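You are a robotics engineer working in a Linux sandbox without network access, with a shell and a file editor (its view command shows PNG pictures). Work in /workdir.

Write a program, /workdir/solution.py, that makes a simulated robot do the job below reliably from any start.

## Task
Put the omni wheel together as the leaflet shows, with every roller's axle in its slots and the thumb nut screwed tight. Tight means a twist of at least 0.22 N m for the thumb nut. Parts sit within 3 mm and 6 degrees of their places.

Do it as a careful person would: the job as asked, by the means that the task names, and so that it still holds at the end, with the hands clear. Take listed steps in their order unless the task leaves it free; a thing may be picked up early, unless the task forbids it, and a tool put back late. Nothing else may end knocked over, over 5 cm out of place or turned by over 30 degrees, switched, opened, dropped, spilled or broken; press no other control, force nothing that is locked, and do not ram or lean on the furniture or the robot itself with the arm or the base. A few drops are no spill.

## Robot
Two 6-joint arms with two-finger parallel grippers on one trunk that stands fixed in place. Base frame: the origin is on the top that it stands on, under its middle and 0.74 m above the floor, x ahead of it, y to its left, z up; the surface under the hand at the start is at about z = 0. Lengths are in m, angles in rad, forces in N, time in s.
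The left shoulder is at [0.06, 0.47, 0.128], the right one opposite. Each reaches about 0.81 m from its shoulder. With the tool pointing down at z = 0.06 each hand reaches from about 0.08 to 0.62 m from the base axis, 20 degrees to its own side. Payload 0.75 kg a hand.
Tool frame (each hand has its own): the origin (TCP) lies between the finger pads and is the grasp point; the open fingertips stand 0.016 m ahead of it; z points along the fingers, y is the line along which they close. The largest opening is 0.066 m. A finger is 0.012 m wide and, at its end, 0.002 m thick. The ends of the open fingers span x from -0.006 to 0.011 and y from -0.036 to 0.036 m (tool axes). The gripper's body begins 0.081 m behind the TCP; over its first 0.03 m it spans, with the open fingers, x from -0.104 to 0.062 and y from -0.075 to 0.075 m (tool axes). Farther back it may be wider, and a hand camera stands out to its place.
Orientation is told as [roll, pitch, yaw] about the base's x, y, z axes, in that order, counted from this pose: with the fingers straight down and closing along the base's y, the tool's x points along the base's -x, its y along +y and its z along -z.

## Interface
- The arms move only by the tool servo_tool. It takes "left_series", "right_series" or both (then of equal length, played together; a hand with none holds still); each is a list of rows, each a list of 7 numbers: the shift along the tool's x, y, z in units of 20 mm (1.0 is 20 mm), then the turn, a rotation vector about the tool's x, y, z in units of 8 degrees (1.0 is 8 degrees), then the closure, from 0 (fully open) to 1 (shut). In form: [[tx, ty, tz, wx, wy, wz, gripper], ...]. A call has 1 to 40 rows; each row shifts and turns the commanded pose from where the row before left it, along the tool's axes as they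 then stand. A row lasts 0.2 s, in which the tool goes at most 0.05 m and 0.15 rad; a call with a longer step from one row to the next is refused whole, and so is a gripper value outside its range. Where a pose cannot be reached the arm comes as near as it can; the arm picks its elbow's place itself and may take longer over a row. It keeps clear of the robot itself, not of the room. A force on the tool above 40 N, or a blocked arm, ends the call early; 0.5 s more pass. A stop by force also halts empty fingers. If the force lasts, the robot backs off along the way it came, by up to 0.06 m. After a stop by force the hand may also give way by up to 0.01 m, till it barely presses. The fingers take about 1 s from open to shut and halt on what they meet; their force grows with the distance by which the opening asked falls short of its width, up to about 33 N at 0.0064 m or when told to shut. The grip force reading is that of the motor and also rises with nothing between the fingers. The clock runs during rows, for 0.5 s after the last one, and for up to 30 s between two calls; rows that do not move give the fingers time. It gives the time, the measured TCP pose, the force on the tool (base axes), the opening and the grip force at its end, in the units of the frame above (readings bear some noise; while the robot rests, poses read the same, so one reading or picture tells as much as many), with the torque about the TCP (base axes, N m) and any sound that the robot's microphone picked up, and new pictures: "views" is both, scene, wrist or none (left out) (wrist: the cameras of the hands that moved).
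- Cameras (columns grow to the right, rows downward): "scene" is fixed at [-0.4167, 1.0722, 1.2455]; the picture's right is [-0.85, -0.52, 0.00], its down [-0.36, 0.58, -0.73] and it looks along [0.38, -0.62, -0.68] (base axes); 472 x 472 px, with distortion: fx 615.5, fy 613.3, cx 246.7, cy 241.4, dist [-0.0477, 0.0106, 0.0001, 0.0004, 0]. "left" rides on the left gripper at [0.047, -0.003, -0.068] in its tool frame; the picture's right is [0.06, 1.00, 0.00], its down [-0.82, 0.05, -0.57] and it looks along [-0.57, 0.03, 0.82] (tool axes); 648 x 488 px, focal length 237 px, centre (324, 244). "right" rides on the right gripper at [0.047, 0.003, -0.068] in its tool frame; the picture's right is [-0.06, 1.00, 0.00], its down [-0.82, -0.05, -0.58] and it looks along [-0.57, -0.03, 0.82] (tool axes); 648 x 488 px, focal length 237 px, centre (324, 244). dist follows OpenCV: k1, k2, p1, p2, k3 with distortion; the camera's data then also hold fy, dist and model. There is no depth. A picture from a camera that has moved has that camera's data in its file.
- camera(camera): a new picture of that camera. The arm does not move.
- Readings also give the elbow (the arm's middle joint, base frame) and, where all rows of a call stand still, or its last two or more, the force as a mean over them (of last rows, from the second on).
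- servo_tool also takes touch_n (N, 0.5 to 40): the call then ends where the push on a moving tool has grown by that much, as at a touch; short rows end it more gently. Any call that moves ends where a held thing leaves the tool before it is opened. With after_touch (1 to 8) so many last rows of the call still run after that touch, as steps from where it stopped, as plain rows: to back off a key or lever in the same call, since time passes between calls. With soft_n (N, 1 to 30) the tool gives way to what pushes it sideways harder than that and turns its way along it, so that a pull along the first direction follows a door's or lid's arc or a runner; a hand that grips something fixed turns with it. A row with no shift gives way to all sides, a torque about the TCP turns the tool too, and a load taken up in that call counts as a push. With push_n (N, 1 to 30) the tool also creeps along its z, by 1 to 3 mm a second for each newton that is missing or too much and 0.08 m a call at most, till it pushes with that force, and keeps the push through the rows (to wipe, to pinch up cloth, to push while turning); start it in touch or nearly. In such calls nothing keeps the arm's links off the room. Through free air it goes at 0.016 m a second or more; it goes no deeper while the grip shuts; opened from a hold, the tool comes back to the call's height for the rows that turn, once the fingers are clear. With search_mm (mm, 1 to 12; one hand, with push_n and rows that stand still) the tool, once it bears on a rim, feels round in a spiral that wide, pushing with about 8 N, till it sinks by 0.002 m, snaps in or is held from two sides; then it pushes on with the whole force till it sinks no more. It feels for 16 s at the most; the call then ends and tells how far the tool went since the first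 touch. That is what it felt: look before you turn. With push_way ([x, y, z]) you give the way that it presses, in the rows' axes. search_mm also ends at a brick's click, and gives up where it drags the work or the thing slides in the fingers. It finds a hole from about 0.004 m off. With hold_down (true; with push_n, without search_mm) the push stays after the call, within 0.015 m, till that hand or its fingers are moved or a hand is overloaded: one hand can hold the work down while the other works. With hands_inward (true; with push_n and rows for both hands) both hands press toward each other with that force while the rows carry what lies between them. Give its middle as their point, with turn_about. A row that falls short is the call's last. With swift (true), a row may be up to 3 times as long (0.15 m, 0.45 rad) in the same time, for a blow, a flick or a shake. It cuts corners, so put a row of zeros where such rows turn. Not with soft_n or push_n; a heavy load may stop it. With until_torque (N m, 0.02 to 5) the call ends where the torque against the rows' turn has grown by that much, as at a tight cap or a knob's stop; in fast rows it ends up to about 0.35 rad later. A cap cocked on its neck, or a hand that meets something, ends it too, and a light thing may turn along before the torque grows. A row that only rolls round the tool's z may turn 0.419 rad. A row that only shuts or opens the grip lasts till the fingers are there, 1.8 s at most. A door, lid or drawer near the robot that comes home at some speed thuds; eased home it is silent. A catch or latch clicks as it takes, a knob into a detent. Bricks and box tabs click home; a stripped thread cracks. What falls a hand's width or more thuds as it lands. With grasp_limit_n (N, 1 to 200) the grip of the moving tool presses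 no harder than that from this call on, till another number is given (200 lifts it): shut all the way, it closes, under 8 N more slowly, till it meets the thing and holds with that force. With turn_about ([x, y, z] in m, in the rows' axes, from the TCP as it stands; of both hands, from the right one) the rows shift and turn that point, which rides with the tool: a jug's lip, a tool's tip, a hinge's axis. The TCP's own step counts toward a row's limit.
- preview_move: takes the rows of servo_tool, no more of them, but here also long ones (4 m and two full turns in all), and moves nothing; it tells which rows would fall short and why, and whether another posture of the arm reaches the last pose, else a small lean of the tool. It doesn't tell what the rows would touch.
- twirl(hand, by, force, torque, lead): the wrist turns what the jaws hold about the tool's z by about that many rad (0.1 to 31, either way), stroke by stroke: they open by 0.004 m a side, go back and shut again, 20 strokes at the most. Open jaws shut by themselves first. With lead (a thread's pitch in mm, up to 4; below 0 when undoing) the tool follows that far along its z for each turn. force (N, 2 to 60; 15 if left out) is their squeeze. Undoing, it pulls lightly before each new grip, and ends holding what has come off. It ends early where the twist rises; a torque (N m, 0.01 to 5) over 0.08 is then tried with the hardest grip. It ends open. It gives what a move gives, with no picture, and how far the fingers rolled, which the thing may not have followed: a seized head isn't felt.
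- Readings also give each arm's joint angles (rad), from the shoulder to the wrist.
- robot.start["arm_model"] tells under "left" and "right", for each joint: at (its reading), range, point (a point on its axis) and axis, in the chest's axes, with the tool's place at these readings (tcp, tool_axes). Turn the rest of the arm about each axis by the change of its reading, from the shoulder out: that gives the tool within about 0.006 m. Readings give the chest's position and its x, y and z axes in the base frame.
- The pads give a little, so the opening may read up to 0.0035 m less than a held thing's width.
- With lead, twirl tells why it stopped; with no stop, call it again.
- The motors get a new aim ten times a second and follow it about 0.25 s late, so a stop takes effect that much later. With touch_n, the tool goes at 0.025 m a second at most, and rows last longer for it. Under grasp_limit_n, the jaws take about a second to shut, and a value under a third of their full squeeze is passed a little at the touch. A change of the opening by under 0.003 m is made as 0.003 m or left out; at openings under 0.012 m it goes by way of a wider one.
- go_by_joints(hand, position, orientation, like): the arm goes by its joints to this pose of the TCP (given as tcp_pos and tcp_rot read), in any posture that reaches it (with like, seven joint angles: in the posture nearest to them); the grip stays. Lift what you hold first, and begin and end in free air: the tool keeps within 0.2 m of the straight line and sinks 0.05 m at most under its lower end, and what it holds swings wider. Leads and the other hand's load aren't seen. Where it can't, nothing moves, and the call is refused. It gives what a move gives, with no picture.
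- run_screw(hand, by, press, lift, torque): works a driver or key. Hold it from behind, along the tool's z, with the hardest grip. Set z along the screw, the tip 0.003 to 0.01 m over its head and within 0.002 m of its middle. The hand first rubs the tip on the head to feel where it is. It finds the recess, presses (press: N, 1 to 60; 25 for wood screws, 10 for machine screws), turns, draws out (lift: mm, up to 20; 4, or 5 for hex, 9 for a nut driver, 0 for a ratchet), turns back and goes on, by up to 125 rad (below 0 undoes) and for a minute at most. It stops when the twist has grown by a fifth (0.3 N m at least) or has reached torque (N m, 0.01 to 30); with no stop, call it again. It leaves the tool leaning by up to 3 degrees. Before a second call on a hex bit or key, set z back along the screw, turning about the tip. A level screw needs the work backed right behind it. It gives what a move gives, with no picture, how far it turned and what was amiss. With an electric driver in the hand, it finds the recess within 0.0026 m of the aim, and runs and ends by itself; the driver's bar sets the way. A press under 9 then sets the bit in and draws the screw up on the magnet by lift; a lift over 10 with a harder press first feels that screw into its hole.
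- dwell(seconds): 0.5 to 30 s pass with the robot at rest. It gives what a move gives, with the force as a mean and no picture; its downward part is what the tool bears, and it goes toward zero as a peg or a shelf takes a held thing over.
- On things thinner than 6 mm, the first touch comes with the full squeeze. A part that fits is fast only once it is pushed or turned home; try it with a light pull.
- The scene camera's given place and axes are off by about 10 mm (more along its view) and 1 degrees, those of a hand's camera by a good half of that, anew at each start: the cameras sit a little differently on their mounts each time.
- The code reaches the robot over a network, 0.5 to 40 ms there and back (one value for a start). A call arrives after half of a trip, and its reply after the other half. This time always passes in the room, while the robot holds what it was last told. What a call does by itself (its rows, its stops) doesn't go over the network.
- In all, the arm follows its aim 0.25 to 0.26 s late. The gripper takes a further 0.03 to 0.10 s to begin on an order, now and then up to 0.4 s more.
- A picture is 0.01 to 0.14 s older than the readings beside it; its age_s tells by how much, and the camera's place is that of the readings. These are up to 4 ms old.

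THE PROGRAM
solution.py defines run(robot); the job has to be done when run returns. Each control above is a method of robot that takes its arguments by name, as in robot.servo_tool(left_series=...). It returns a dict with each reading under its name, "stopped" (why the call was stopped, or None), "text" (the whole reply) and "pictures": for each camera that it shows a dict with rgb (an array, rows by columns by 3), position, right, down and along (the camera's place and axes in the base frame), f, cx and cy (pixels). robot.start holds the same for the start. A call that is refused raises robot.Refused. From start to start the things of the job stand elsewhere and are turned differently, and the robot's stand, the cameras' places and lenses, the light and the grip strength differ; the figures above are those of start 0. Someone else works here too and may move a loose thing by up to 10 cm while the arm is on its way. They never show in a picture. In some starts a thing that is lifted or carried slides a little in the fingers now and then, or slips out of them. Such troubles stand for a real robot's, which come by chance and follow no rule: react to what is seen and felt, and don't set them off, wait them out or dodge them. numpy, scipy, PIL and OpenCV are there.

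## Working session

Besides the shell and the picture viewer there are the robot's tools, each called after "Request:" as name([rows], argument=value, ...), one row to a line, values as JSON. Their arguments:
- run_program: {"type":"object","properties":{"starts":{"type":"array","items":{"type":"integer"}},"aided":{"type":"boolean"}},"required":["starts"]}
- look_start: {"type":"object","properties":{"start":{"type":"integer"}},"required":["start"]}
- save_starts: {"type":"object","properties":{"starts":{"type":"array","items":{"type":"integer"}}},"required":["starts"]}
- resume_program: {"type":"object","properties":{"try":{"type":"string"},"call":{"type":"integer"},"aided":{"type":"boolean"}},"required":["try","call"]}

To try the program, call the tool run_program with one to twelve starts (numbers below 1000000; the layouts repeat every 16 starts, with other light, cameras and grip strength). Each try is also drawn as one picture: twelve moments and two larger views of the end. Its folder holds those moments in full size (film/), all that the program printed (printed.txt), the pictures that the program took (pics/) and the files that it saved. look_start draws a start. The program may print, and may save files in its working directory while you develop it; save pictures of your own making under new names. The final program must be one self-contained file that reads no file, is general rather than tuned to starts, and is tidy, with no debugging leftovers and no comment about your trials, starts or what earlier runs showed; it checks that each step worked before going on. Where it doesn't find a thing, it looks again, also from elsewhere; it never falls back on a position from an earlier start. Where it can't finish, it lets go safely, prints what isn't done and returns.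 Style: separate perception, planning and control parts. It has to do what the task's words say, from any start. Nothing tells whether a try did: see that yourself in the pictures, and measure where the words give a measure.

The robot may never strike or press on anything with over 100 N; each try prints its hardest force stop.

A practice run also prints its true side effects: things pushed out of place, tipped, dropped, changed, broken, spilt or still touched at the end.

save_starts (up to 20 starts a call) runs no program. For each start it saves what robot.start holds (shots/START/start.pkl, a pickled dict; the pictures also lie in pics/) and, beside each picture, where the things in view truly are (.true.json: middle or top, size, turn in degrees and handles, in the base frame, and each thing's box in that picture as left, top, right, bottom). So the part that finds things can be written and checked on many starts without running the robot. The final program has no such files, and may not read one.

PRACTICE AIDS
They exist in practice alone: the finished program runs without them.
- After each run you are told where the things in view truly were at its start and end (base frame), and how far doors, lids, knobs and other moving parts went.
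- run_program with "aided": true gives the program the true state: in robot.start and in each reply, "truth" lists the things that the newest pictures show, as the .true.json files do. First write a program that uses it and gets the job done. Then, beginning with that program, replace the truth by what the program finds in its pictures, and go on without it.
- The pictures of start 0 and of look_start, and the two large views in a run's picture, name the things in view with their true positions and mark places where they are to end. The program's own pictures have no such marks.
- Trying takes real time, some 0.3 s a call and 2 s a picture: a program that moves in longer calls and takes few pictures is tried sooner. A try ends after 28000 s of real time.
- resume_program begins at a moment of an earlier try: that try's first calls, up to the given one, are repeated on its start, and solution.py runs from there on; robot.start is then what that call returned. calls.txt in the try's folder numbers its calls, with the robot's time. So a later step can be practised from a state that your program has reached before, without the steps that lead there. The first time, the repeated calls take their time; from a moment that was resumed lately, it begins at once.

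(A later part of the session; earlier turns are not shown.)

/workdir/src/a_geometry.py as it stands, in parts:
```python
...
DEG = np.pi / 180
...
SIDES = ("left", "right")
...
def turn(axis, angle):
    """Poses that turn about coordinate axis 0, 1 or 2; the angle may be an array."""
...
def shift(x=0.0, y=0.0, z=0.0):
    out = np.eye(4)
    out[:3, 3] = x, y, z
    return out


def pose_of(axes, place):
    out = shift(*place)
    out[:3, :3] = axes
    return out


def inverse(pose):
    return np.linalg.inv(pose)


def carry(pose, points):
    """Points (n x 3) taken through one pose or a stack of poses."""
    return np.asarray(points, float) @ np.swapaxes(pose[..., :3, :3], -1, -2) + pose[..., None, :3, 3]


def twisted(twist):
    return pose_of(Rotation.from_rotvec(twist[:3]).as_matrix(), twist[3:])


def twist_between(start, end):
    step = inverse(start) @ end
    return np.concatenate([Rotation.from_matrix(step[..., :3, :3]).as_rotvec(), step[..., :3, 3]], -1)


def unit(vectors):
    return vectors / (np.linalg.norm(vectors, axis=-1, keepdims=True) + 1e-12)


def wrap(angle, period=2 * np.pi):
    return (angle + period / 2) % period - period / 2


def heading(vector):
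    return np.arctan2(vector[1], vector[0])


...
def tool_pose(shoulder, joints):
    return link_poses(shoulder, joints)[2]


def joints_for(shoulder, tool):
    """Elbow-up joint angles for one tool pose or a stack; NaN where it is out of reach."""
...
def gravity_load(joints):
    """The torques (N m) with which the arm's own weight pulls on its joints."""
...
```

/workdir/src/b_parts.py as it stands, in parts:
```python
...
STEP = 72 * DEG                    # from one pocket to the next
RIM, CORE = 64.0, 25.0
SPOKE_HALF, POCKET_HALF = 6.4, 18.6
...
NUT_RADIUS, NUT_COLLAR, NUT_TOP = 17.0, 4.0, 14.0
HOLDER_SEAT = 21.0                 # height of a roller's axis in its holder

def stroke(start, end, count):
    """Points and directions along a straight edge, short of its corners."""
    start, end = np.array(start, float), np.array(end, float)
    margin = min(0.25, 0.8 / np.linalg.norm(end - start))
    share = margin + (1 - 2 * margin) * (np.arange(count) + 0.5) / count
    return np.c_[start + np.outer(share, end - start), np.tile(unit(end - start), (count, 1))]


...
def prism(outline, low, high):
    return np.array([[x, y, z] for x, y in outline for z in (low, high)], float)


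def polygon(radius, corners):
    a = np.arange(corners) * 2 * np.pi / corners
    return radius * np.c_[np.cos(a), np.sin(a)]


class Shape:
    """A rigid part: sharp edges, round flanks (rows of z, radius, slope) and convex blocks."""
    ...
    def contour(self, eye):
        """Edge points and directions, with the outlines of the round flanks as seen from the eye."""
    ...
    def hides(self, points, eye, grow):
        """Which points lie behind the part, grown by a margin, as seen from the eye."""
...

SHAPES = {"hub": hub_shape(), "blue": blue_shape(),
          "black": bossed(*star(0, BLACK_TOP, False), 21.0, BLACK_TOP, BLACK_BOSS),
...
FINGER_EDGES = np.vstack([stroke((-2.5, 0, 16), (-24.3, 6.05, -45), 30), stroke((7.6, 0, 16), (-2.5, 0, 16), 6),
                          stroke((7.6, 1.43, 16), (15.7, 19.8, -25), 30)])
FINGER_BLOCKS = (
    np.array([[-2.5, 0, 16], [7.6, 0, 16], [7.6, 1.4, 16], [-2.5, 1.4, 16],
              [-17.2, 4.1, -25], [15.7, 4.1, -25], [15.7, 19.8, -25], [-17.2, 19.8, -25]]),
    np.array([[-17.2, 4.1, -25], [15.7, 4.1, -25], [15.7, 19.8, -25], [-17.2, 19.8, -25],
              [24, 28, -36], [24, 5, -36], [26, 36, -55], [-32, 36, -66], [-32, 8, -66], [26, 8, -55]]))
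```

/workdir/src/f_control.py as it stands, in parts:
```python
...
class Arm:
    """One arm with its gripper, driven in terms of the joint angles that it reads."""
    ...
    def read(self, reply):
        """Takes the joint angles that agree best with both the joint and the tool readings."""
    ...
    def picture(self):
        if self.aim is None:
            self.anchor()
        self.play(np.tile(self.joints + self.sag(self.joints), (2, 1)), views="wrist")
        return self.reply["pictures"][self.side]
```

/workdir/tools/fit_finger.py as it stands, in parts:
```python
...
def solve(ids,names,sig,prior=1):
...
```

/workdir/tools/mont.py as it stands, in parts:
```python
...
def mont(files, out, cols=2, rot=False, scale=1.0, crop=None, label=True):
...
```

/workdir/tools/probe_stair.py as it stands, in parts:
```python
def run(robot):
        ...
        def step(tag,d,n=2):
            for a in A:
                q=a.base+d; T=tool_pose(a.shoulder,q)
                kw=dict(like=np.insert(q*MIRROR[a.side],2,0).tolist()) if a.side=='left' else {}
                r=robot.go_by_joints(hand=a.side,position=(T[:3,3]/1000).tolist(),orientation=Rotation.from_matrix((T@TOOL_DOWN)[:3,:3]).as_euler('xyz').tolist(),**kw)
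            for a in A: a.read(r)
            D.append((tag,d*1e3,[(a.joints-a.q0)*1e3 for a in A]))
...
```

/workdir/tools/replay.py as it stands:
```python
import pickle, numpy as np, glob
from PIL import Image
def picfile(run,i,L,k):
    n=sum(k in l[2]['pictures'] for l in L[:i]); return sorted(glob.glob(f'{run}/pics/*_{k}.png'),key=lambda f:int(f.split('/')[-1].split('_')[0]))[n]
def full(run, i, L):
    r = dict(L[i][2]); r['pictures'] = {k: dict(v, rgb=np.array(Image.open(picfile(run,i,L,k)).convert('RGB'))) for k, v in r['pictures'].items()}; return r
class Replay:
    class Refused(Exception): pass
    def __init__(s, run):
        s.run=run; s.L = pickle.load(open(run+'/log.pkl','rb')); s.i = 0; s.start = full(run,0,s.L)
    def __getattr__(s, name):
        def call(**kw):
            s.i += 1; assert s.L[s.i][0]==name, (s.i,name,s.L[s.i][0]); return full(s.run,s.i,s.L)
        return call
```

View /workdir/view/a.png

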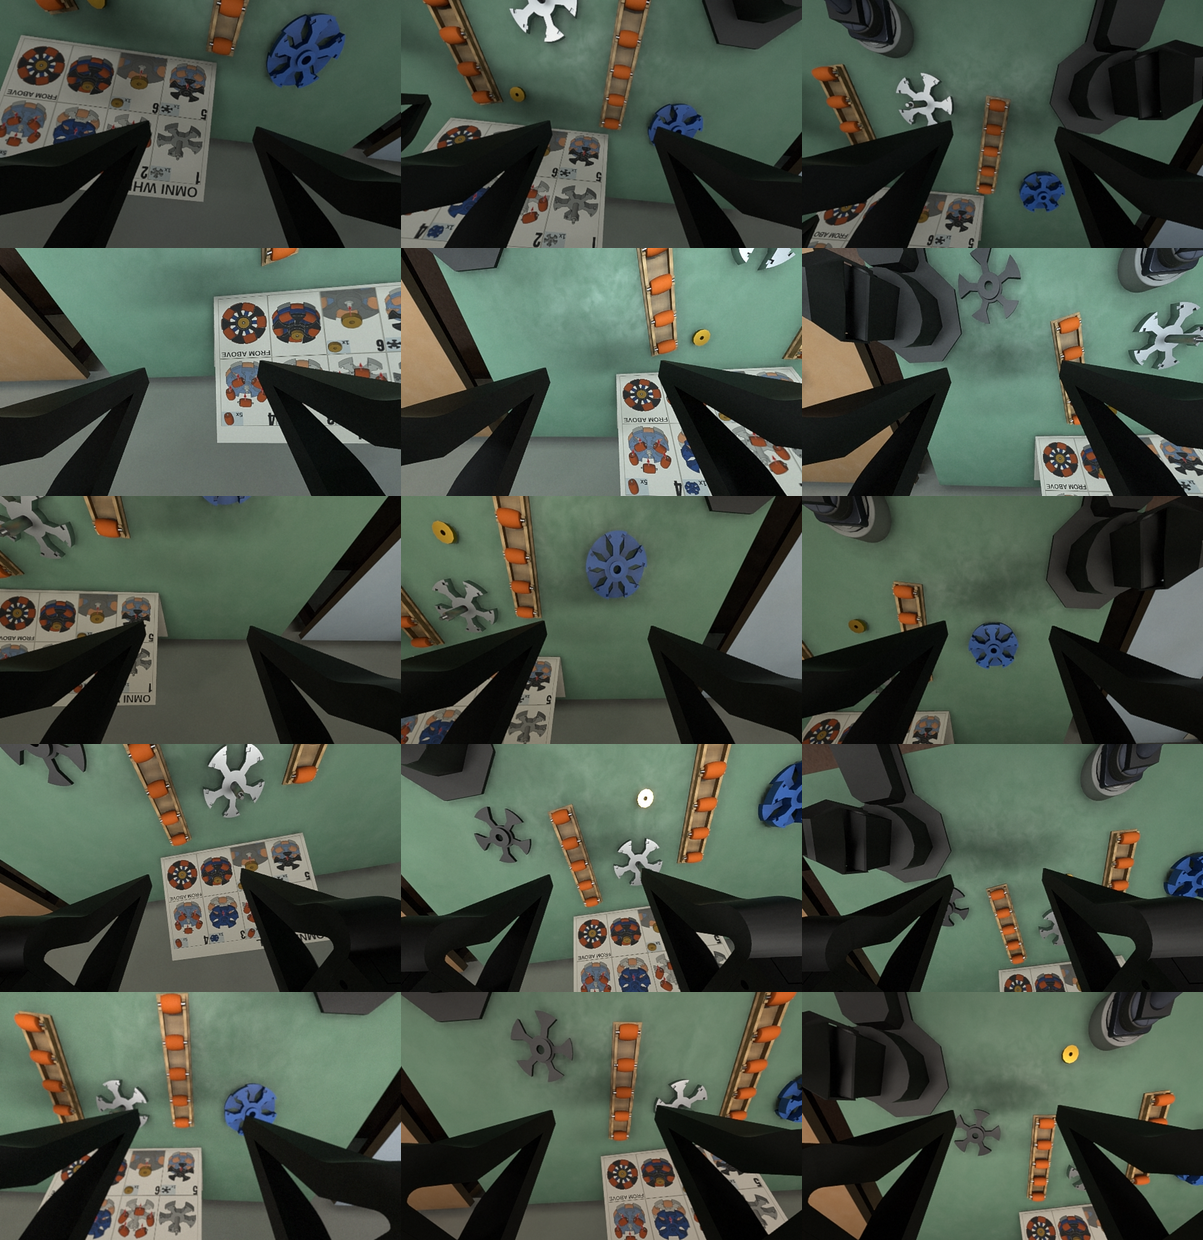

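```bash
cd /workdir/src && python - <<'E'
s=open('b_parts.py').read()
s=s.replace('''SHAPES = {"hub"''','''def leaflet_shape():
    """The leaflet stands like a tent; its origin is the middle of its front foot and x points behind it."""
    left, right = ([(0, y, 0), (LEAFLET_DEPTH / 2, y, LEAFLET_HEIGHT), (LEAFLET_DEPTH, y, 0)]
                   for y in (LEAFLET_HALF, -LEAFLET_HALF))
    edges = [stroke(left[0], right[0], 60), stroke(*left[:2], 30), stroke(*right[:2], 30)]
    return Shape(edges, [np.array(left + right)])


SHAPES = {"leaflet": leaflet_shape(), "hub"''')
s=s.replace('''HOLDER_SEAT = 21.0 ''','''LEAFLET_HALF, LEAFLET_DEPTH, LEAFLET_HEIGHT = 210.0, 193.0, 265.0
HOLDER_SEAT = 21.0 ''')
s=s.replace('''def leaflet_shape''','''def leaflet_shape''')
s=s.rstrip('\n')+'''


def on_both_fingers(points, opening):
    moved = np.asarray(points, float) + [0, opening / 2, 0]
    return moved, moved * [1, -1, 1]


'''
open('b_parts.py','w').write(s)
E
cat > c_perception.py <<'E'
# ======================================================================================
# Perception: one picture at a time
# ======================================================================================

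WORK_AREA = (-80.0, 660.0, -600.0, 600.0)       # x from, x to, y from, y to
MAP_CELL = 3.0


def sample(image, pixels):
    """Interpolated values of an image at pixel positions of any shape."""
    flat = pixels.reshape(-1, 2).astype(np.float32)
    grid = np.resize(flat, (-(-len(flat) // 1024), 1024, 2))
    values = cv2.remap(image, grid, None, cv2.INTER_LINEAR, borderMode=cv2.BORDER_CONSTANT)
    return values.reshape(-1, *image.shape[2:])[:len(flat)].reshape(pixels.shape[:-1] + image.shape[2:])


@dataclass
class Fit:
    pose: np.ndarray            # of the part in the camera's axes
    certainty: np.ndarray       # inverse covariance of its twist
    support: float              # share of its visible edge points that lie on an edge of the picture
    count: int                  # how many do


class View:
    """A picture of a hand's camera, with the arm's state when it was taken."""

    def __init__(self, picture, joints, opening, eye):
        self.rgb, self.focal = picture["rgb"], picture["f"]
        self.centre = np.array([picture["cx"], picture["cy"]]) - 0.5
        self.joints, self.opening, self.eye = joints, opening, eye

    @property
    def pose(self):
        return self.eye.pose(self.joints)

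    def project(self, points):
        return points[..., :2] / np.maximum(points[..., 2:], 3.0) * self.focal + self.centre

    def pixels_of(self, points):
        """Where points of the base frame show."""
        return self.project(carry(inverse(self.pose), points))

    def point_at(self, pixel, height):
        """Where a pixel's ray meets a level plane."""
        pose = self.pose
        ray = pose[:3, :3] @ np.r_[(pixel - self.centre) / self.focal, 1]
        return pose[:3, 3] + ray * (height - pose[2, 3]) / min(ray[2], -1e-3)

    @cached_property
    def clear(self):
        """1 where the fingers do not block the sight."""
        mask = np.ones(self.rgb.shape[:2], np.uint8)
        for block in FINGER_BLOCKS:
            for finger in on_both_fingers(block, self.opening):
                corners = self.project(carry(inverse(self.eye.mount), finger))
                cv2.fillConvexPoly(mask, cv2.convexHull(np.round(corners).astype(np.int32)), 0)
        return cv2.erode(mask, np.ones((7, 7)), borderValue=0).astype(np.float32)

    @cached_property
    def image(self):
        """The picture, smoothed a little and brought to a common brightness."""
        level = np.percentile(self.rgb[:190:4, ::4, 1], 60)
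        return cv2.GaussianBlur(self.rgb.astype(np.float32), (0, 0), 0.6) * np.float32(130 / max(level, 30))

    @cached_property
    def tint(self):
        """Logarithms of red over green and of blue over green."""
        logs = np.log(cv2.GaussianBlur(self.rgb.astype(np.float32), (0, 0), 1.0) + 4)
        return logs[..., ::2] - logs[..., 1:2]

    def coloured(self, name):
        """1 where the picture has the table's colour, or one that differs from it as a part's does."""
        red, blue = np.moveaxis(self.tint - self.eye.table_tint, -1, 0)
        if name == "table":
            mask = np.hypot(red, blue) < 0.19
        elif name == "orange":
            mask = (red > 0.95) & (red + 0.25 * blue > 0.85)
        else:
            mask = (blue > 0.45) & (blue - red > 0.5)
        return mask.astype(np.float32)

    @cached_property
    def grain(self):
        """Edge direction of every pixel, as a vector of twice its angle; weak edges are short."""
        gx, gy = (cv2.Sobel(self.image, -1, *order) / 8 for order in ((1, 0), (0, 1)))
        xx, yy, xy = (gx * gx).sum(2), (gy * gy).sum(2), (gx * gy).sum(2)
        return cv2.GaussianBlur(np.dstack([xx - yy, 2 * xy]) / (xx + yy + 80)[..., None], (0, 0), 1.3)

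    def normals(self, pose, points, directions):
        """Pixels of edge points, the edges' normals there, and the pixels that a millimetre of edge takes."""
        pixels = self.project(carry(pose, points))
        along = self.project(carry(pose, points + directions)) - pixels
        return pixels, unit(along)[..., ::-1] * [-1, 1], np.linalg.norm(along, axis=-1)

    def visible(self, shape, pose, cover=(), held=False):
        """Which of a part's contour points show. The cover lists other shapes with their poses."""
        eye = inverse(pose)[:3, 3]
        points, directions = shape.contour(eye)
        pixels, _, length = self.normals(pose, points, directions)
        seen = (pixels > 4).all(1) & (pixels < np.array(self.rgb.shape[1::-1]) - 5).all(1)
        seen &= length * carry(pose, points)[:, 2] / self.focal > 0.2
        if not held:
            seen &= sample(self.clear, pixels) > 0.5
        for other, where, grow in [(shape, pose, -0.3)] + [(*item, 1.0) for item in cover]:
            if seen.any():
                local = inverse(where)
                seen[seen] = ~other.hides(carry(local @ pose, points[seen]), local[:3, 3], grow)
        return seen

    def nearest_edges(self, pixels, normals, reach):
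        """Offset along each normal to the likeliest edge, and that edge's strength."""
        offsets = np.arange(-1, 1.001, 1 / (2 * np.ceil(2.2 * reach + 1))) * np.ceil(2.2 * reach + 1)
        line = pixels[:, None] + normals[:, None] * offsets[:, None]
        beside = normals[:, None, ::-1] * [-1, 1]
        profile = sum(sample(self.image, line + k * beside) for k in (-1, 0, 1)) / 3
        slope = np.linalg.norm(profile[:, 2:] - profile[:, :-2], axis=2)
        before, here, after = slope[:, :-2], slope[:, 1:-1], slope[:, 2:]
        peak = (here > before) & (here >= after)
        place = offsets[2:-2] + peak * 0.25 * (before - after) / np.minimum(before - 2 * here + after, -1e-6)
        best = np.arange(len(pixels)), (here * peak * np.exp(-0.5 * (place / reach) ** 2)).argmax(1)
        return place[best], (here * peak)[best]

    def fit(self, shape, start, spread, cover=(), held=False, reaches=(3, 2, 1.3, 1, 1), expected=None):
        """Moves a part's pose until its edges lie on the picture's. The spread bounds it around the expected."""
        pose, expected = start, start if expected is None else expected
        prior = np.diag(1 / np.asarray(spread, float) ** 2)
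        for stage, reach in enumerate(reaches):
            if stage % 2 == 0:
                seen = self.visible(shape, pose, cover, held)
            if seen.sum() < 12:
                return Fit(pose, np.zeros((6, 6)), 0.0, 0)
            points, directions = (part[seen] for part in shape.contour(inverse(pose)[:3, 3]))
            pixels, normals, _ = self.normals(pose, points, directions)
            offsets, strength = self.nearest_edges(pixels, normals, reach)
            targets = pixels + normals * offsets[:, None]
            trust = (strength > 5) * strength ** 2 / (strength ** 2 + 15 ** 2)
            for _ in range(3):
                placed = carry(pose, points)
                miss = ((targets - self.project(placed)) * normals).sum(1)
                depth = np.maximum(placed[:, 2:], 3.0)
                pull = np.c_[normals, -(normals * placed[:, :2] / depth).sum(1)] * self.focal / depth @ pose[:3, :3]
                rows = np.c_[np.cross(points, pull), pull]
                weight = trust / (1 + (miss / (0.5 * reach)) ** 2) / 0.7 ** 2
                certainty = rows.T @ (rows * weight[:, None])
                pose = pose @ twisted(np.linalg.solve(
                    certainty + prior, rows.T @ (weight * miss) + prior @ twist_between(pose, expected)))
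        agree = (strength > 5) & (np.abs(miss) < 0.6)
        return Fit(pose, certainty, float(agree.mean()), int(agree.sum()))

    def search(self, shape, poses, shifts, cover=(), held=False):
        """The pose whose edges agree best with the picture, of the given ones moved by each of the shifts."""
        best, best_score = poses[0], -np.inf
        for pose in poses:
            seen = np.flatnonzero(self.visible(shape, pose, cover, held))
            if len(seen) < 12:
                continue
            points, directions = (part[seen[::1 + len(seen) // 130]] for part in shape.contour(inverse(pose)[:3, 3]))
            nx, ny = self.normals(pose, points, directions)[1].T
            grain = sample(self.grain, self.project(carry(pose, points) + shifts[:, None]))
            score = (grain * np.c_[nx * nx - ny * ny, 2 * nx * ny]).sum((1, 2)) / (len(points) + 15)
            if score.max() > best_score:
                best, best_score = shift(*shifts[score.argmax()]) @ pose, score.max()
        return best

    def shifts_around(self, pose, sideways, deep):
        """A grid of shifts across and along the line of sight to a pose, in steps of about two pixels."""
        sight, distance = unit(pose[:3, 3]), np.linalg.norm(pose[:3, 3])
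        right = unit(np.cross([0, 1, 0], sight))
        step = max(2.2 * pose[2, 3] / self.focal, sideways / 9)
        across = np.arange(-np.ceil(sideways / step), np.ceil(sideways / step) + 1) * step
        along = np.linspace(-deep, deep, 1 + 2 * int(deep / (0.03 * distance) + 0.5)) * (deep > 0.015 * distance)
        return np.array(list(product(across, across, along))) @ np.array([right, np.cross(sight, right), sight])

    def from_above(self, mask, height):
        """A mask of the picture as a map of the work area on a level plane; rows are y, columns x."""
        x0, x1, y0, y1 = WORK_AREA
        plane = np.array([[MAP_CELL, 0, x0], [0, MAP_CELL, y0], [0, 0, height], [0, 0, 1]])
        lens = np.array([[self.focal, 0, self.centre[0]], [0, self.focal, self.centre[1]], [0, 0, 1]])
        mapping = lens @ (inverse(self.pose) @ plane)[:3]
        size = int((x1 - x0) / MAP_CELL), int((y1 - y0) / MAP_CELL)
        depth = mapping[2, 0] * np.arange(size[0]) + mapping[2, 1] * np.arange(size[1])[:, None] + mapping[2, 2]
        flags = cv2.INTER_LINEAR | cv2.WARP_INVERSE_MAP
        return cv2.warpPerspective(mask, mapping, size, flags=flags) * (depth > 20).astype(np.float32)

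    def outline_mask(self, points):
        """1 within the outline of these points of the base frame."""
        mask = np.zeros(self.rgb.shape[:2], np.float32)
        corners = np.clip(self.pixels_of(points), -2e4, 2e4)
        return cv2.fillConvexPoly(mask, cv2.convexHull(np.round(corners).astype(np.int32)), 1.0)


def find_mount(views):
    """The camera's true pose on its hand, from the open fingers in several pictures."""
    first, told = views[0], views[0].eye.mount
    mean = np.mean([view.rgb for view in views], 0)
    blend = View({"rgb": mean, "f": first.focal, "cx": first.centre[0] + 0.5, "cy": first.centre[1] + 0.5},
                 first.joints, first.opening, first.eye)
    points = np.vstack(on_both_fingers(FINGER_EDGES[:, :3], first.opening))
    directions = np.vstack(on_both_fingers(FINGER_EDGES[:, 3:], 0))
    outward = np.r_[np.ones(36), -np.ones(30), -np.ones(36), np.ones(30)][:, None]
    normals = blend.normals(inverse(told), points, directions)[1] * outward
    grey = np.sqrt(cv2.GaussianBlur(mean.mean(2).astype(np.float32), (0, 0), 0.8) * 255)
    slope = np.dstack([cv2.Sobel(grey, -1, 1, 0), cv2.Sobel(grey, -1, 0, 1)]) / 8
    slope = cv2.GaussianBlur(slope / (np.linalg.norm(slope, axis=2, keepdims=True) + 6), (0, 0), 2.5)
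    across = np.arange(-15, 15.1, 1.25)
    shifts = np.array(list(product(across, across, np.arange(-27, 27.1, 1.8))))
    pixels = blend.project(carry(inverse(told), points[::3]).astype(np.float32) + shifts[:, None].astype(np.float32))
    start = shift(*shifts[(sample(slope, pixels) * normals[::3]).sum((1, 2)).argmax()]) @ inverse(told)
    fingers = Shape([np.c_[points, directions]], [prism(polygon(1, 3), 0, 1)])
    found = blend.fit(fingers, start, [0.02] * 3 + [10] * 3, held=True, reaches=(5, 4, 3, 2, 1.5, 1, 1))
    return inverse(found.pose) if found.support > 0.5 else told


def find_table_tint(views):
    """The commonest tint on the middle of the table."""
    grid = np.array(list(product(np.arange(100, 400, 6.0), np.arange(-350, 350, 6.0), [0])))
    tints = np.vstack([sample(view.tint, pixels)[sample(view.clear, pixels) > 0.5]
                       for view in views for pixels in [view.pixels_of(grid)]])
    middle = np.median(tints, 0)
    for _ in range(3):
        middle = np.median(tints[np.linalg.norm(tints - middle, axis=1) < 0.2], 0)
    return middle


def match_pattern(wanted, known, patterns, least=0.55):
    """Places on a map where a pattern of +1 (wanted) and -1 (not wanted) fits: (score, x, y, pattern)."""
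    signed = (2 * wanted - 1) * known
    scores = []
    for pattern in patterns:
        weight = pattern / np.where(pattern > 0, 2 * (pattern > 0).sum(), 2 * (pattern < 0).sum())
        weight = weight.astype(np.float32)
        seen = cv2.filter2D(known, -1, np.abs(weight), borderType=cv2.BORDER_CONSTANT)
        scores.append(cv2.filter2D(signed, -1, weight, borderType=cv2.BORDER_CONSTANT) / np.maximum(seen, 0.8))
    best = np.max(scores, 0)
    peaks = np.argwhere((best > least) & (best == cv2.dilate(best, np.ones((15, 15)))))
    return sorted(((float(best[r, c]), WORK_AREA[0] + c * MAP_CELL, WORK_AREA[2] + r * MAP_CELL,
                    int(np.argmax([s[r, c] for s in scores]))) for r, c in peaks), reverse=True)


def polar_grid(radius):
    steps = np.arange(-np.ceil(radius / MAP_CELL), np.ceil(radius / MAP_CELL) + 1) * MAP_CELL
    x, y = np.meshgrid(steps, steps)
    return np.hypot(x, y), np.arctan2(y, x)


def star_pattern(yaw):
    radius, angle = polar_grid(84)
    from_pocket = np.abs(wrap(angle - yaw, STEP))
    in_pocket = (radius * np.sin(from_pocket) < POCKET_HALF - 6) & (radius > CORE + 10)
    on_head = (radius * np.sin(from_pocket) > POCKET_HALF + 1) & (radius < RIM - 2)
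    return (on_head | ((radius < CORE - 2) & (radius > 9))) * 1.0 - (in_pocket & (radius < 76)) - (
        (radius > 76) & (radius < 80))


def disc_pattern(inner, outer, clear_from, clear_to):
    radius = polar_grid(clear_to)[0]
    return ((radius >= inner) & (radius < outer)) * 1.0 - ((radius > clear_from) & (radius < clear_to))


def propose(view, name, base, ignore):
    """Likely poses of a star or of the nut that stands at the given height, best first."""
    if name == "blue":
        wanted, height, patterns = view.coloured("blue"), 20, [disc_pattern(10, 60, 74, 84)]
    elif name == "nut":
        wanted = 1 - np.maximum(view.coloured("table"), view.coloured("orange"))
        height, patterns = 9, [disc_pattern(5, 15, 25, 33)]
    else:
        wanted = 1 - np.max([view.coloured(colour) for colour in ("table", "orange", "blue")], 0)
        height, patterns = 10, [star_pattern(k * STEP / 6) for k in range(6)]
    known = view.from_above(view.clear * (1 - ignore), base + height)
    peaks = match_pattern(view.from_above(wanted, base + height), known, patterns, 0.45)
    return [shift(x, y, base) @ turn(2, k * STEP / 6) for _, x, y, k in peaks]


def orange_spots(view, ignore):
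    """Middles of orange spots that are about as large as a roller and wholly in sight."""
    mask = cv2.morphologyEx((view.coloured("orange") * (1 - ignore)).astype(np.uint8), cv2.MORPH_OPEN, np.ones((3, 3)))
    count, _, stats, middles = cv2.connectedComponentsWithStats(mask)
    camera, spots = view.pose, []
    for k in range(1, count):
        point = view.point_at(middles[k], HOLDER_SEAT)
        sight = camera[:3, :3].T @ (point - camera[:3, 3])
        area = stats[k, cv2.CC_STAT_AREA] * sight[2] ** 3 / np.linalg.norm(sight) / view.focal ** 2
        inside = WORK_AREA[0] < point[0] < WORK_AREA[1] and WORK_AREA[2] < point[1] < WORK_AREA[3]
        if inside and 400 < area < 1500 and sample(view.clear, middles[k]) > 0.5:
            spots.append(middles[k])
    return spots


def find_leaflet(views):
    """The leaflet's pose: the table must end along its foot and go on beside it."""
    lean = LEAFLET_DEPTH / 2 / LEAFLET_HEIGHT
    across = np.linspace(-1, 1, 12) * (LEAFLET_HALF - 12)
    board = [(lean * z, y, z) for y in across for z in (8, 30, 90)]
    table = [(x, y, 0) for y in across for x in (-12, -28)]
    table += [(x, side * (LEAFLET_HALF + gap), 0) for side in (-1, 1) for gap in (10, 28) for x in (-5, 0, 5)]
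    points, sign = np.array(board + table), np.r_[-np.ones(len(board)) * 0.7, np.ones(len(table))]
    maps = [(2 * view.coloured("table") - 1) * view.clear for view in views]
    best, size = np.array([480.0, 0.0, 0.0]), np.array([160.0, 240.0, 36 * DEG])
    for _ in range(4):
        trials = best + size * np.array(list(product(*(np.linspace(-1, 1, n) for n in (17, 13, 13)))))
        poses = turn(2, trials[:, 2])
        poses[:, :2, 3] = trials[:, :2]
        placed = carry(poses, points)
        score = sum(sample(signed, view.pixels_of(placed)) @ sign for view, signed in zip(views, maps))
        best, size = trials[score.argmax()], size / 2.5
    return shift(*best[:2]) @ turn(2, best[2])


E
cat > d_world.py <<'E'
# ======================================================================================
# Perception: what all the pictures add up to
# ======================================================================================

STARS = ("hub", "blue", "black")
FLAT = np.array([0.06, 0.06, 0.1, 10.0, 10.0, 10.0])        # spread of a star's fit around a rough guess


class Eye:
    """A hand's camera, and the errors between the joint angles read and the hand's true pose."""

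    SPREAD = np.r_[np.array([1.2, 1.2, 1.2, 2.5, 2.5, 2.5]) * DEG,      # joint offsets
                   np.array([0.05, 0.1, 0.4]) * DEG,                    # give of three joints for each N m
                   np.array([0.25, 0.25, 0.25]) * DEG, 1.5, 0.7, 1.5]   # seat of the fingers on the wrist

    def __init__(self, arm, picture):
        self.shoulder = arm.shoulder
        axes = Rotation.from_matrix(np.c_[picture["right"], picture["down"], picture["along"]]).as_matrix()
        self.mount = inverse(tool_pose(arm.shoulder, arm.joints)) @ pose_of(axes, 1000 * picture["position"])
        self.errors = np.zeros(len(self.SPREAD))
        self.table_tint = np.zeros(2, np.float32)

    def offsets(self, joints, errors):
        return errors[:6] + gravity_load(joints) * np.array([0, errors[6], errors[7], 0, errors[8], 0])

    def tool(self, joints, errors=None):
        """The fingers' true pose at these readings."""
        errors = self.errors if errors is None else errors
        return tool_pose(self.shoulder, joints + self.offsets(joints, errors)) @ twisted(errors[9:])

    def pose(self, joints, errors=None):
        return self.tool(joints, errors) @ self.mount

    def joints(self, tool):
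        """The readings at which the fingers truly have this pose."""
        true = joints_for(self.shoulder, tool @ inverse(twisted(self.errors[9:])))
        return true - self.offsets(true - self.errors[:6], self.errors)


class Calibration:
    """A Kalman filter over both arms' errors and the places of the stars, which stand level."""

    FLOOR = np.array([0.06 * DEG] * 3 + [0.2] * 3) ** 2
    UNKNOWN = np.array([60.0, 60.0, 0.5]) ** 2

    def __init__(self, eyes):
        self.eyes, self.size = eyes, len(Eye.SPREAD)
        self.places = np.zeros((len(STARS), 3))
        self.covariance = np.diag(np.r_[np.tile(Eye.SPREAD ** 2, len(eyes)), np.tile(self.UNKNOWN, len(STARS))])

    def place_rows(self, name):
        return len(self.eyes) * self.size + 3 * STARS.index(name) + np.arange(3)

    def loosen(self, name, variance):
        rows = self.place_rows(name)
        self.covariance[rows, rows] += variance

    def restart(self, name, pose):
        self.places[STARS.index(name)] = *pose[:2, 3], heading(pose[:, 0])
        self.loosen(name, self.UNKNOWN)

    def pose(self, name, base):
        x, y, yaw = self.places[STARS.index(name)]
        return shift(x, y, base) @ turn(2, yaw)

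    def update(self, view, name, base, found):
        """Takes in a star's fit. Returns False, changing nothing, if it disagrees with what is known."""
        used = np.r_[self.eyes.index(view.eye) * self.size + np.arange(self.size), self.place_rows(name)]
        before = np.r_[np.concatenate([eye.errors for eye in self.eyes]), self.places.ravel()]

        def miss(values):
            star = shift(*values[-3:-1], base) @ turn(2, values[-1])
            return twist_between(found.pose, inverse(view.eye.pose(view.joints, values[:-3])) @ star)

        noise = np.linalg.inv(found.certainty + np.diag(1 / (10 * FLAT) ** 2)) + np.diag(self.FLOOR)
        state = before
        for _ in range(2):
            here = miss(state[used])
            rows = np.zeros((6, len(before)))
            rows[:, used] = np.array([miss(state[used] + 1e-5 * step) - here for step in np.eye(len(used))]).T / 1e-5
            surprise = rows @ (state - before) - here
            inverse_spread = np.linalg.inv(rows @ self.covariance @ rows.T + noise)
            gain = self.covariance @ rows.T @ inverse_spread
            state = before + gain @ surprise
        if surprise @ inverse_spread @ surprise > 30:
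            return False
        self.covariance = self.covariance - gain @ rows @ self.covariance
        self.covariance = (self.covariance + self.covariance.T) / 2
        for k, eye in enumerate(self.eyes):
            eye.errors = state[k * self.size:(k + 1) * self.size]
        self.places = state[len(self.eyes) * self.size:].reshape(-1, 3)
        return True


E
cat > /workdir/tools/t_detect.py <<'E'
import sys,time,types; sys.path[:0]=['/workdir/tools']
for f in 'a_geometry b_parts c_perception d_world f_control'.split(): exec(compile(open(f'/workdir/src/{f}.py').read(),f,'exec'))
from replay import *; from mont import mont
np.set_printoptions(precision=2,suppress=True,linewidth=200)
def load(run):
    R=Replay(run); arms={s:Arm(R,s) for s in SIDES}; eyes={s:Eye(arms[s],R.start['pictures'][s]) for s in SIDES}; V={s:[] for s in SIDES}; truth={}
    for i,l in enumerate(R.L):
        for t in l[2].get('truth',[]): truth[(t['name'],tuple(t['centre']))]=t
        if i and l[2]['pictures']:
            r=full(run,i,R.L)
            for s,p in r['pictures'].items(): arms[s].read(r); V[s].append(View(p,arms[s].joints,arms[s].opening,eyes[s]))
    return eyes,V,list(truth.values())
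if __name__=='__main__':
  out=[]
  for run in sorted(glob.glob('/workdir/runs/009*')+glob.glob('/workdir/runs/010*')):
    eyes,V,truth=load(run); t=time.time(); print(run[-8:],end=' ')
    for s in SIDES:
        m=find_mount(V[s]); print(twist_between(eyes[s].mount,m)[3:].round(1),end=' '); eyes[s].mount=m; eyes[s].table_tint=find_table_tint(V[s]); print(eyes[s].table_tint,end=' ')
    t1=time.time(); A=V['left']+V['right']; lf=find_leaflet(A); print('t %.1f %.1f'%(t1-t,time.time()-t1),'leaflet',lf[:2,3].round(0),round(heading(lf[:,0])/DEG,1),[(round(t['centre'][0]*1000-96.5),t['centre'][1]*1000,t['yaw']+90) for t in truth if 'leaf' in t['name']])
    for v in (A[1],A[4]):
        c=np.dstack([v.coloured('orange'),v.coloured('table')*.5,v.coloured('blue')])*255+ (1-v.clear[...,None])*80+v.rgb*.3; out.append(np.clip(c,0,255).astype(np.uint8)[:400])
  mont(out[:12],'/workdir/view/a.png',3,scale=.6)
E
cd /workdir; python tools/t_detect.py
```

```text
9_start6 [-0.3 -0.3  1.9] [-0.26 -0.16] [-0.6  3.6  6.2] [-0.29 -0.13] t 0.4 0.4 leaflet [403.  25.] -2.6 [(392, 20.0, 1.0)]
0_start1 [-7.2 -8.9 -6.4] [-0.19 -0.2 ] [-0.3  2.9  9.6] [-0.25 -0.18] t 0.3 0.3 leaflet [531.  40.] -1.0 [(510, 34.0, -1.0)]
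_start10 [ 2.8 -1.6  1.2] [-0.22 -0.22] [  5.3   0.3 -14.2] [-0.22 -0.18] t 0.3 0.3 leaflet [ 527. -116.] 6.4 [(518, -107.0, 0.0)]
_start13 [ 1.9 -4.2  1.7] [-0.21 -0.21] [0.9 6.1 6. ] [-0.19 -0.23] t 0.2 0.3 leaflet [495.  22.] 6.0 [(512, 21.0, 2.0)]
_start14 [5.3 2.8 2.4] [-0.2  -0.18] [-2.2  7.8 -0.8] [-0.18 -0.2 ] t 0.3 0.3 leaflet [506. -19.] 7.4 []
0_start4 [-2.9 -0.2  2.9] [-0.18 -0.24] [-1.9 -0.2 -9. ] [-0.13 -0.23] t 0.3 0.4 leaflet [496. -45.] 7.9 [(490, -23.0, 2.0)]
0_start9 [-3.7  3.   7.7] [-0.16 -0.23] [ -0.6   2.9 -12.3] [-0.15 -0.21] t 0.3 0.3 leaflet [543.  80.] -1.0 [(510, 84.0, -1.0)]
```

View /workdir/view/a.png

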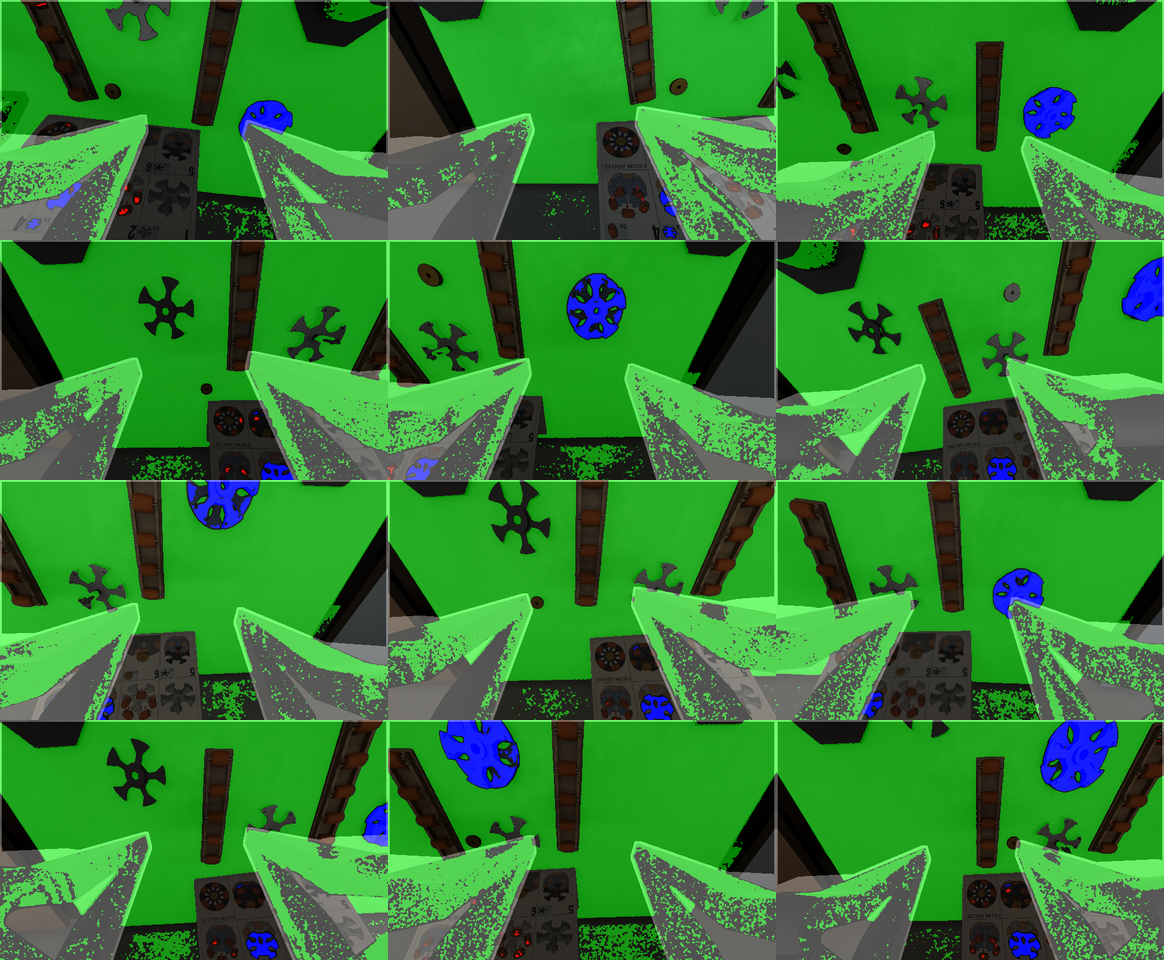

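```bash
cd /workdir; ls; ls src tools; wc -l src/* tools/*; cat src/a_geometry.py
```

```text
pics
runs
shots
solution.py
src
start0
tools
view
src:
a_geometry.py
b_parts.py
c_perception.py
d_world.py
f_control.py

tools:
ba.py
base.py
base2.py
c2.py
calib_test.py
dev.py
errs.py
fit_finger.py
fit_hub.py
fit_rest.py
fit_roller.py
fric.py
fric2.py
fric3.py
kin.py
mont.py
plot.py
probe_core.py
probe_fric.py
probe_stair.py
probe_survey.py
replay.py
t_detect.py
  152 src/a_geometry.py
  173 src/b_parts.py
  310 src/c_perception.py
   94 src/d_world.py
  140 src/f_control.py
  141 tools/ba.py
   39 tools/base.py
   28 tools/base2.py
   30 tools/c2.py
   30 tools/calib_test.py
   12 tools/dev.py
    8 tools/errs.py
   64 tools/fit_finger.py
   16 tools/fit_hub.py
   30 tools/fit_rest.py
   33 tools/fit_roller.py
   24 tools/fric.py
   21 tools/fric2.py
   21 tools/fric3.py
   33 tools/kin.py
   15 tools/mont.py
   16 tools/plot.py
   17 tools/probe_core.py
   30 tools/probe_fric.py
   19 tools/probe_stair.py
   18 tools/probe_survey.py
   14 tools/replay.py
   22 tools/t_detect.py
 1550 total
"""Assembles the omni wheel: hub, five rollers, blue plate, five rollers, black plate, thumb nut.

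Lengths are in millimetres and angles in radians, except where the robot is called.
A pose is a 4x4 matrix; a twist is a rotation vector followed by a shift, in the pose's own axes.
"""
from dataclasses import dataclass, field
from functools import cached_property
from itertools import product

import cv2
import numpy as np
from scipy.optimize import linear_sum_assignment
from scipy.spatial import ConvexHull
from scipy.spatial.transform import Rotation

cv2.setNumThreads(1)
DEG = np.pi / 180
UP = np.array([0.0, 0.0, 1.0])
SIDES = ("left", "right")


class Setback(Exception):
    """A step did not work; it may be tried again."""


# ======================================================================================
# Geometry
# ======================================================================================

def turn(axis, angle):
    """Poses that turn about coordinate axis 0, 1 or 2; the angle may be an array."""
    angle = np.asarray(angle, float)
    out = np.tile(np.eye(4), angle.shape + (1, 1))
    i, j = (axis + 1) % 3, (axis + 2) % 3
    out[..., i, i] = out[..., j, j] = np.cos(angle)
    out[..., j, i] = np.sin(angle)
    out[..., i, j] = -np.sin(angle)
    return out


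def shift(x=0.0, y=0.0, z=0.0):
    out = np.eye(4)
    out[:3, 3] = x, y, z
    return out


def pose_of(axes, place):
    out = shift(*place)
    out[:3, :3] = axes
    return out


def inverse(pose):
    return np.linalg.inv(pose)


def carry(pose, points):
    """Points (n x 3) taken through one pose or a stack of poses."""
    return np.asarray(points, float) @ np.swapaxes(pose[..., :3, :3], -1, -2) + pose[..., None, :3, 3]


def twisted(twist):
    return pose_of(Rotation.from_rotvec(twist[:3]).as_matrix(), twist[3:])


def twist_between(start, end):
    step = inverse(start) @ end
    return np.concatenate([Rotation.from_matrix(step[..., :3, :3]).as_rotvec(), step[..., :3, 3]], -1)


def unit(vectors):
    return vectors / (np.linalg.norm(vectors, axis=-1, keepdims=True) + 1e-12)


def wrap(angle, period=2 * np.pi):
    return (angle + period / 2) % period - period / 2


def heading(vector):
    return np.arctan2(vector[1], vector[0])


def apart(a, b):
    """Level distance between two poses."""
    return float(np.linalg.norm(a[:2, 3] - b[:2, 3]))


def slant(pose):
    """Angle between a pose's z axis and the vertical."""
    return float(np.arccos(np.clip(pose[2, 2], -1, 1)))


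# ======================================================================================
# Arm kinematics; joints are waist, shoulder, elbow, forearm roll, wrist pitch, wrist roll
# ======================================================================================

UPPER_ARM = (59.55, 0.0, 300.0)
FOREARM = 300.0
HAND = 199.7
JOINT_LOW = np.array([-2.9, -1.7, 0.3, -2.9, 0.35, -2.85])
JOINT_HIGH = np.array([2.9, 1.17, 3.0, 2.9, 2.12, 2.85])
TOOL_ON_WRIST = shift(HAND) @ turn(1, np.pi / 2)
TOOL_DOWN = turn(1, np.pi)


def link_poses(shoulder, joints):
    """Poses of elbow, wrist and tool."""
    q = np.moveaxis(np.asarray(joints, float), -1, 0)
    elbow = shift(*shoulder) @ turn(2, q[0]) @ turn(1, q[1]) @ shift(*UPPER_ARM) @ turn(1, q[2] - np.pi / 2)
    wrist = elbow @ shift(FOREARM)
    return elbow, wrist, wrist @ turn(0, q[3]) @ turn(1, q[4]) @ turn(0, q[5]) @ TOOL_ON_WRIST


def tool_pose(shoulder, joints):
    return link_poses(shoulder, joints)[2]


def joints_for(shoulder, tool):
    """Elbow-up joint angles for one tool pose or a stack; NaN where it is out of reach."""
    wrist = tool @ inverse(TOOL_ON_WRIST)
    x, y, z = np.moveaxis(wrist[..., :3, 3] - shoulder, -1, 0)
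    span, upper = np.sqrt(x * x + y * y + z * z), np.linalg.norm(UPPER_ARM)
    with np.errstate(invalid="ignore"):
        at_shoulder = np.arccos((upper ** 2 + span ** 2 - FOREARM ** 2) / (2 * upper * span))
        at_wrist = np.arccos((FOREARM ** 2 + span ** 2 - upper ** 2) / (2 * FOREARM * span))
    waist, rise = np.arctan2(y, x), np.arcsin(z / span)
    lift = np.arctan2(UPPER_ARM[2], UPPER_ARM[0]) - rise - at_shoulder
    dip = at_wrist - rise
    rest = turn(1, -dip) @ turn(2, -waist) @ wrist
    return np.stack([waist, lift, dip - lift + np.pi / 2,
                     np.arctan2(rest[..., 1, 0], -rest[..., 2, 0]),
                     np.arccos(np.clip(rest[..., 0, 0], -1, 1)),
                     np.arctan2(rest[..., 0, 1], rest[..., 0, 2])], -1)


def joint_slack(joints):
    """Least distance of any joint from its limits; negative beyond them or out of reach."""
    return np.nan_to_num(np.minimum(joints - JOINT_LOW, JOINT_HIGH - joints).min(-1), nan=-1.0)


def gravity_load(joints):
    """The torques (N m) with which the arm's own weight pulls on its joints."""
    q = np.moveaxis(np.asarray(joints, float), -1, 0)
    dip = q[1] + q[2] - np.pi / 2
    wrist = 0.9 * (np.cos(dip) * np.cos(q[4]) * np.cos(q[3]) - np.sin(dip) * np.sin(q[4]))
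    roll = 0.9 * -np.cos(dip) * np.sin(q[4]) * np.sin(q[3])
    hand = 0.9 * (np.cos(dip) * np.cos(q[4]) - np.sin(dip) * np.sin(q[4]) * np.cos(q[3]))
    elbow = hand + 4.0 * np.cos(dip)
    lift = elbow + 6.4 * np.sin(q[1] + np.arctan2(UPPER_ARM[0], UPPER_ARM[2]))
    return np.stack([0 * lift, lift, elbow, roll, wrist, 0 * lift], -1)
```

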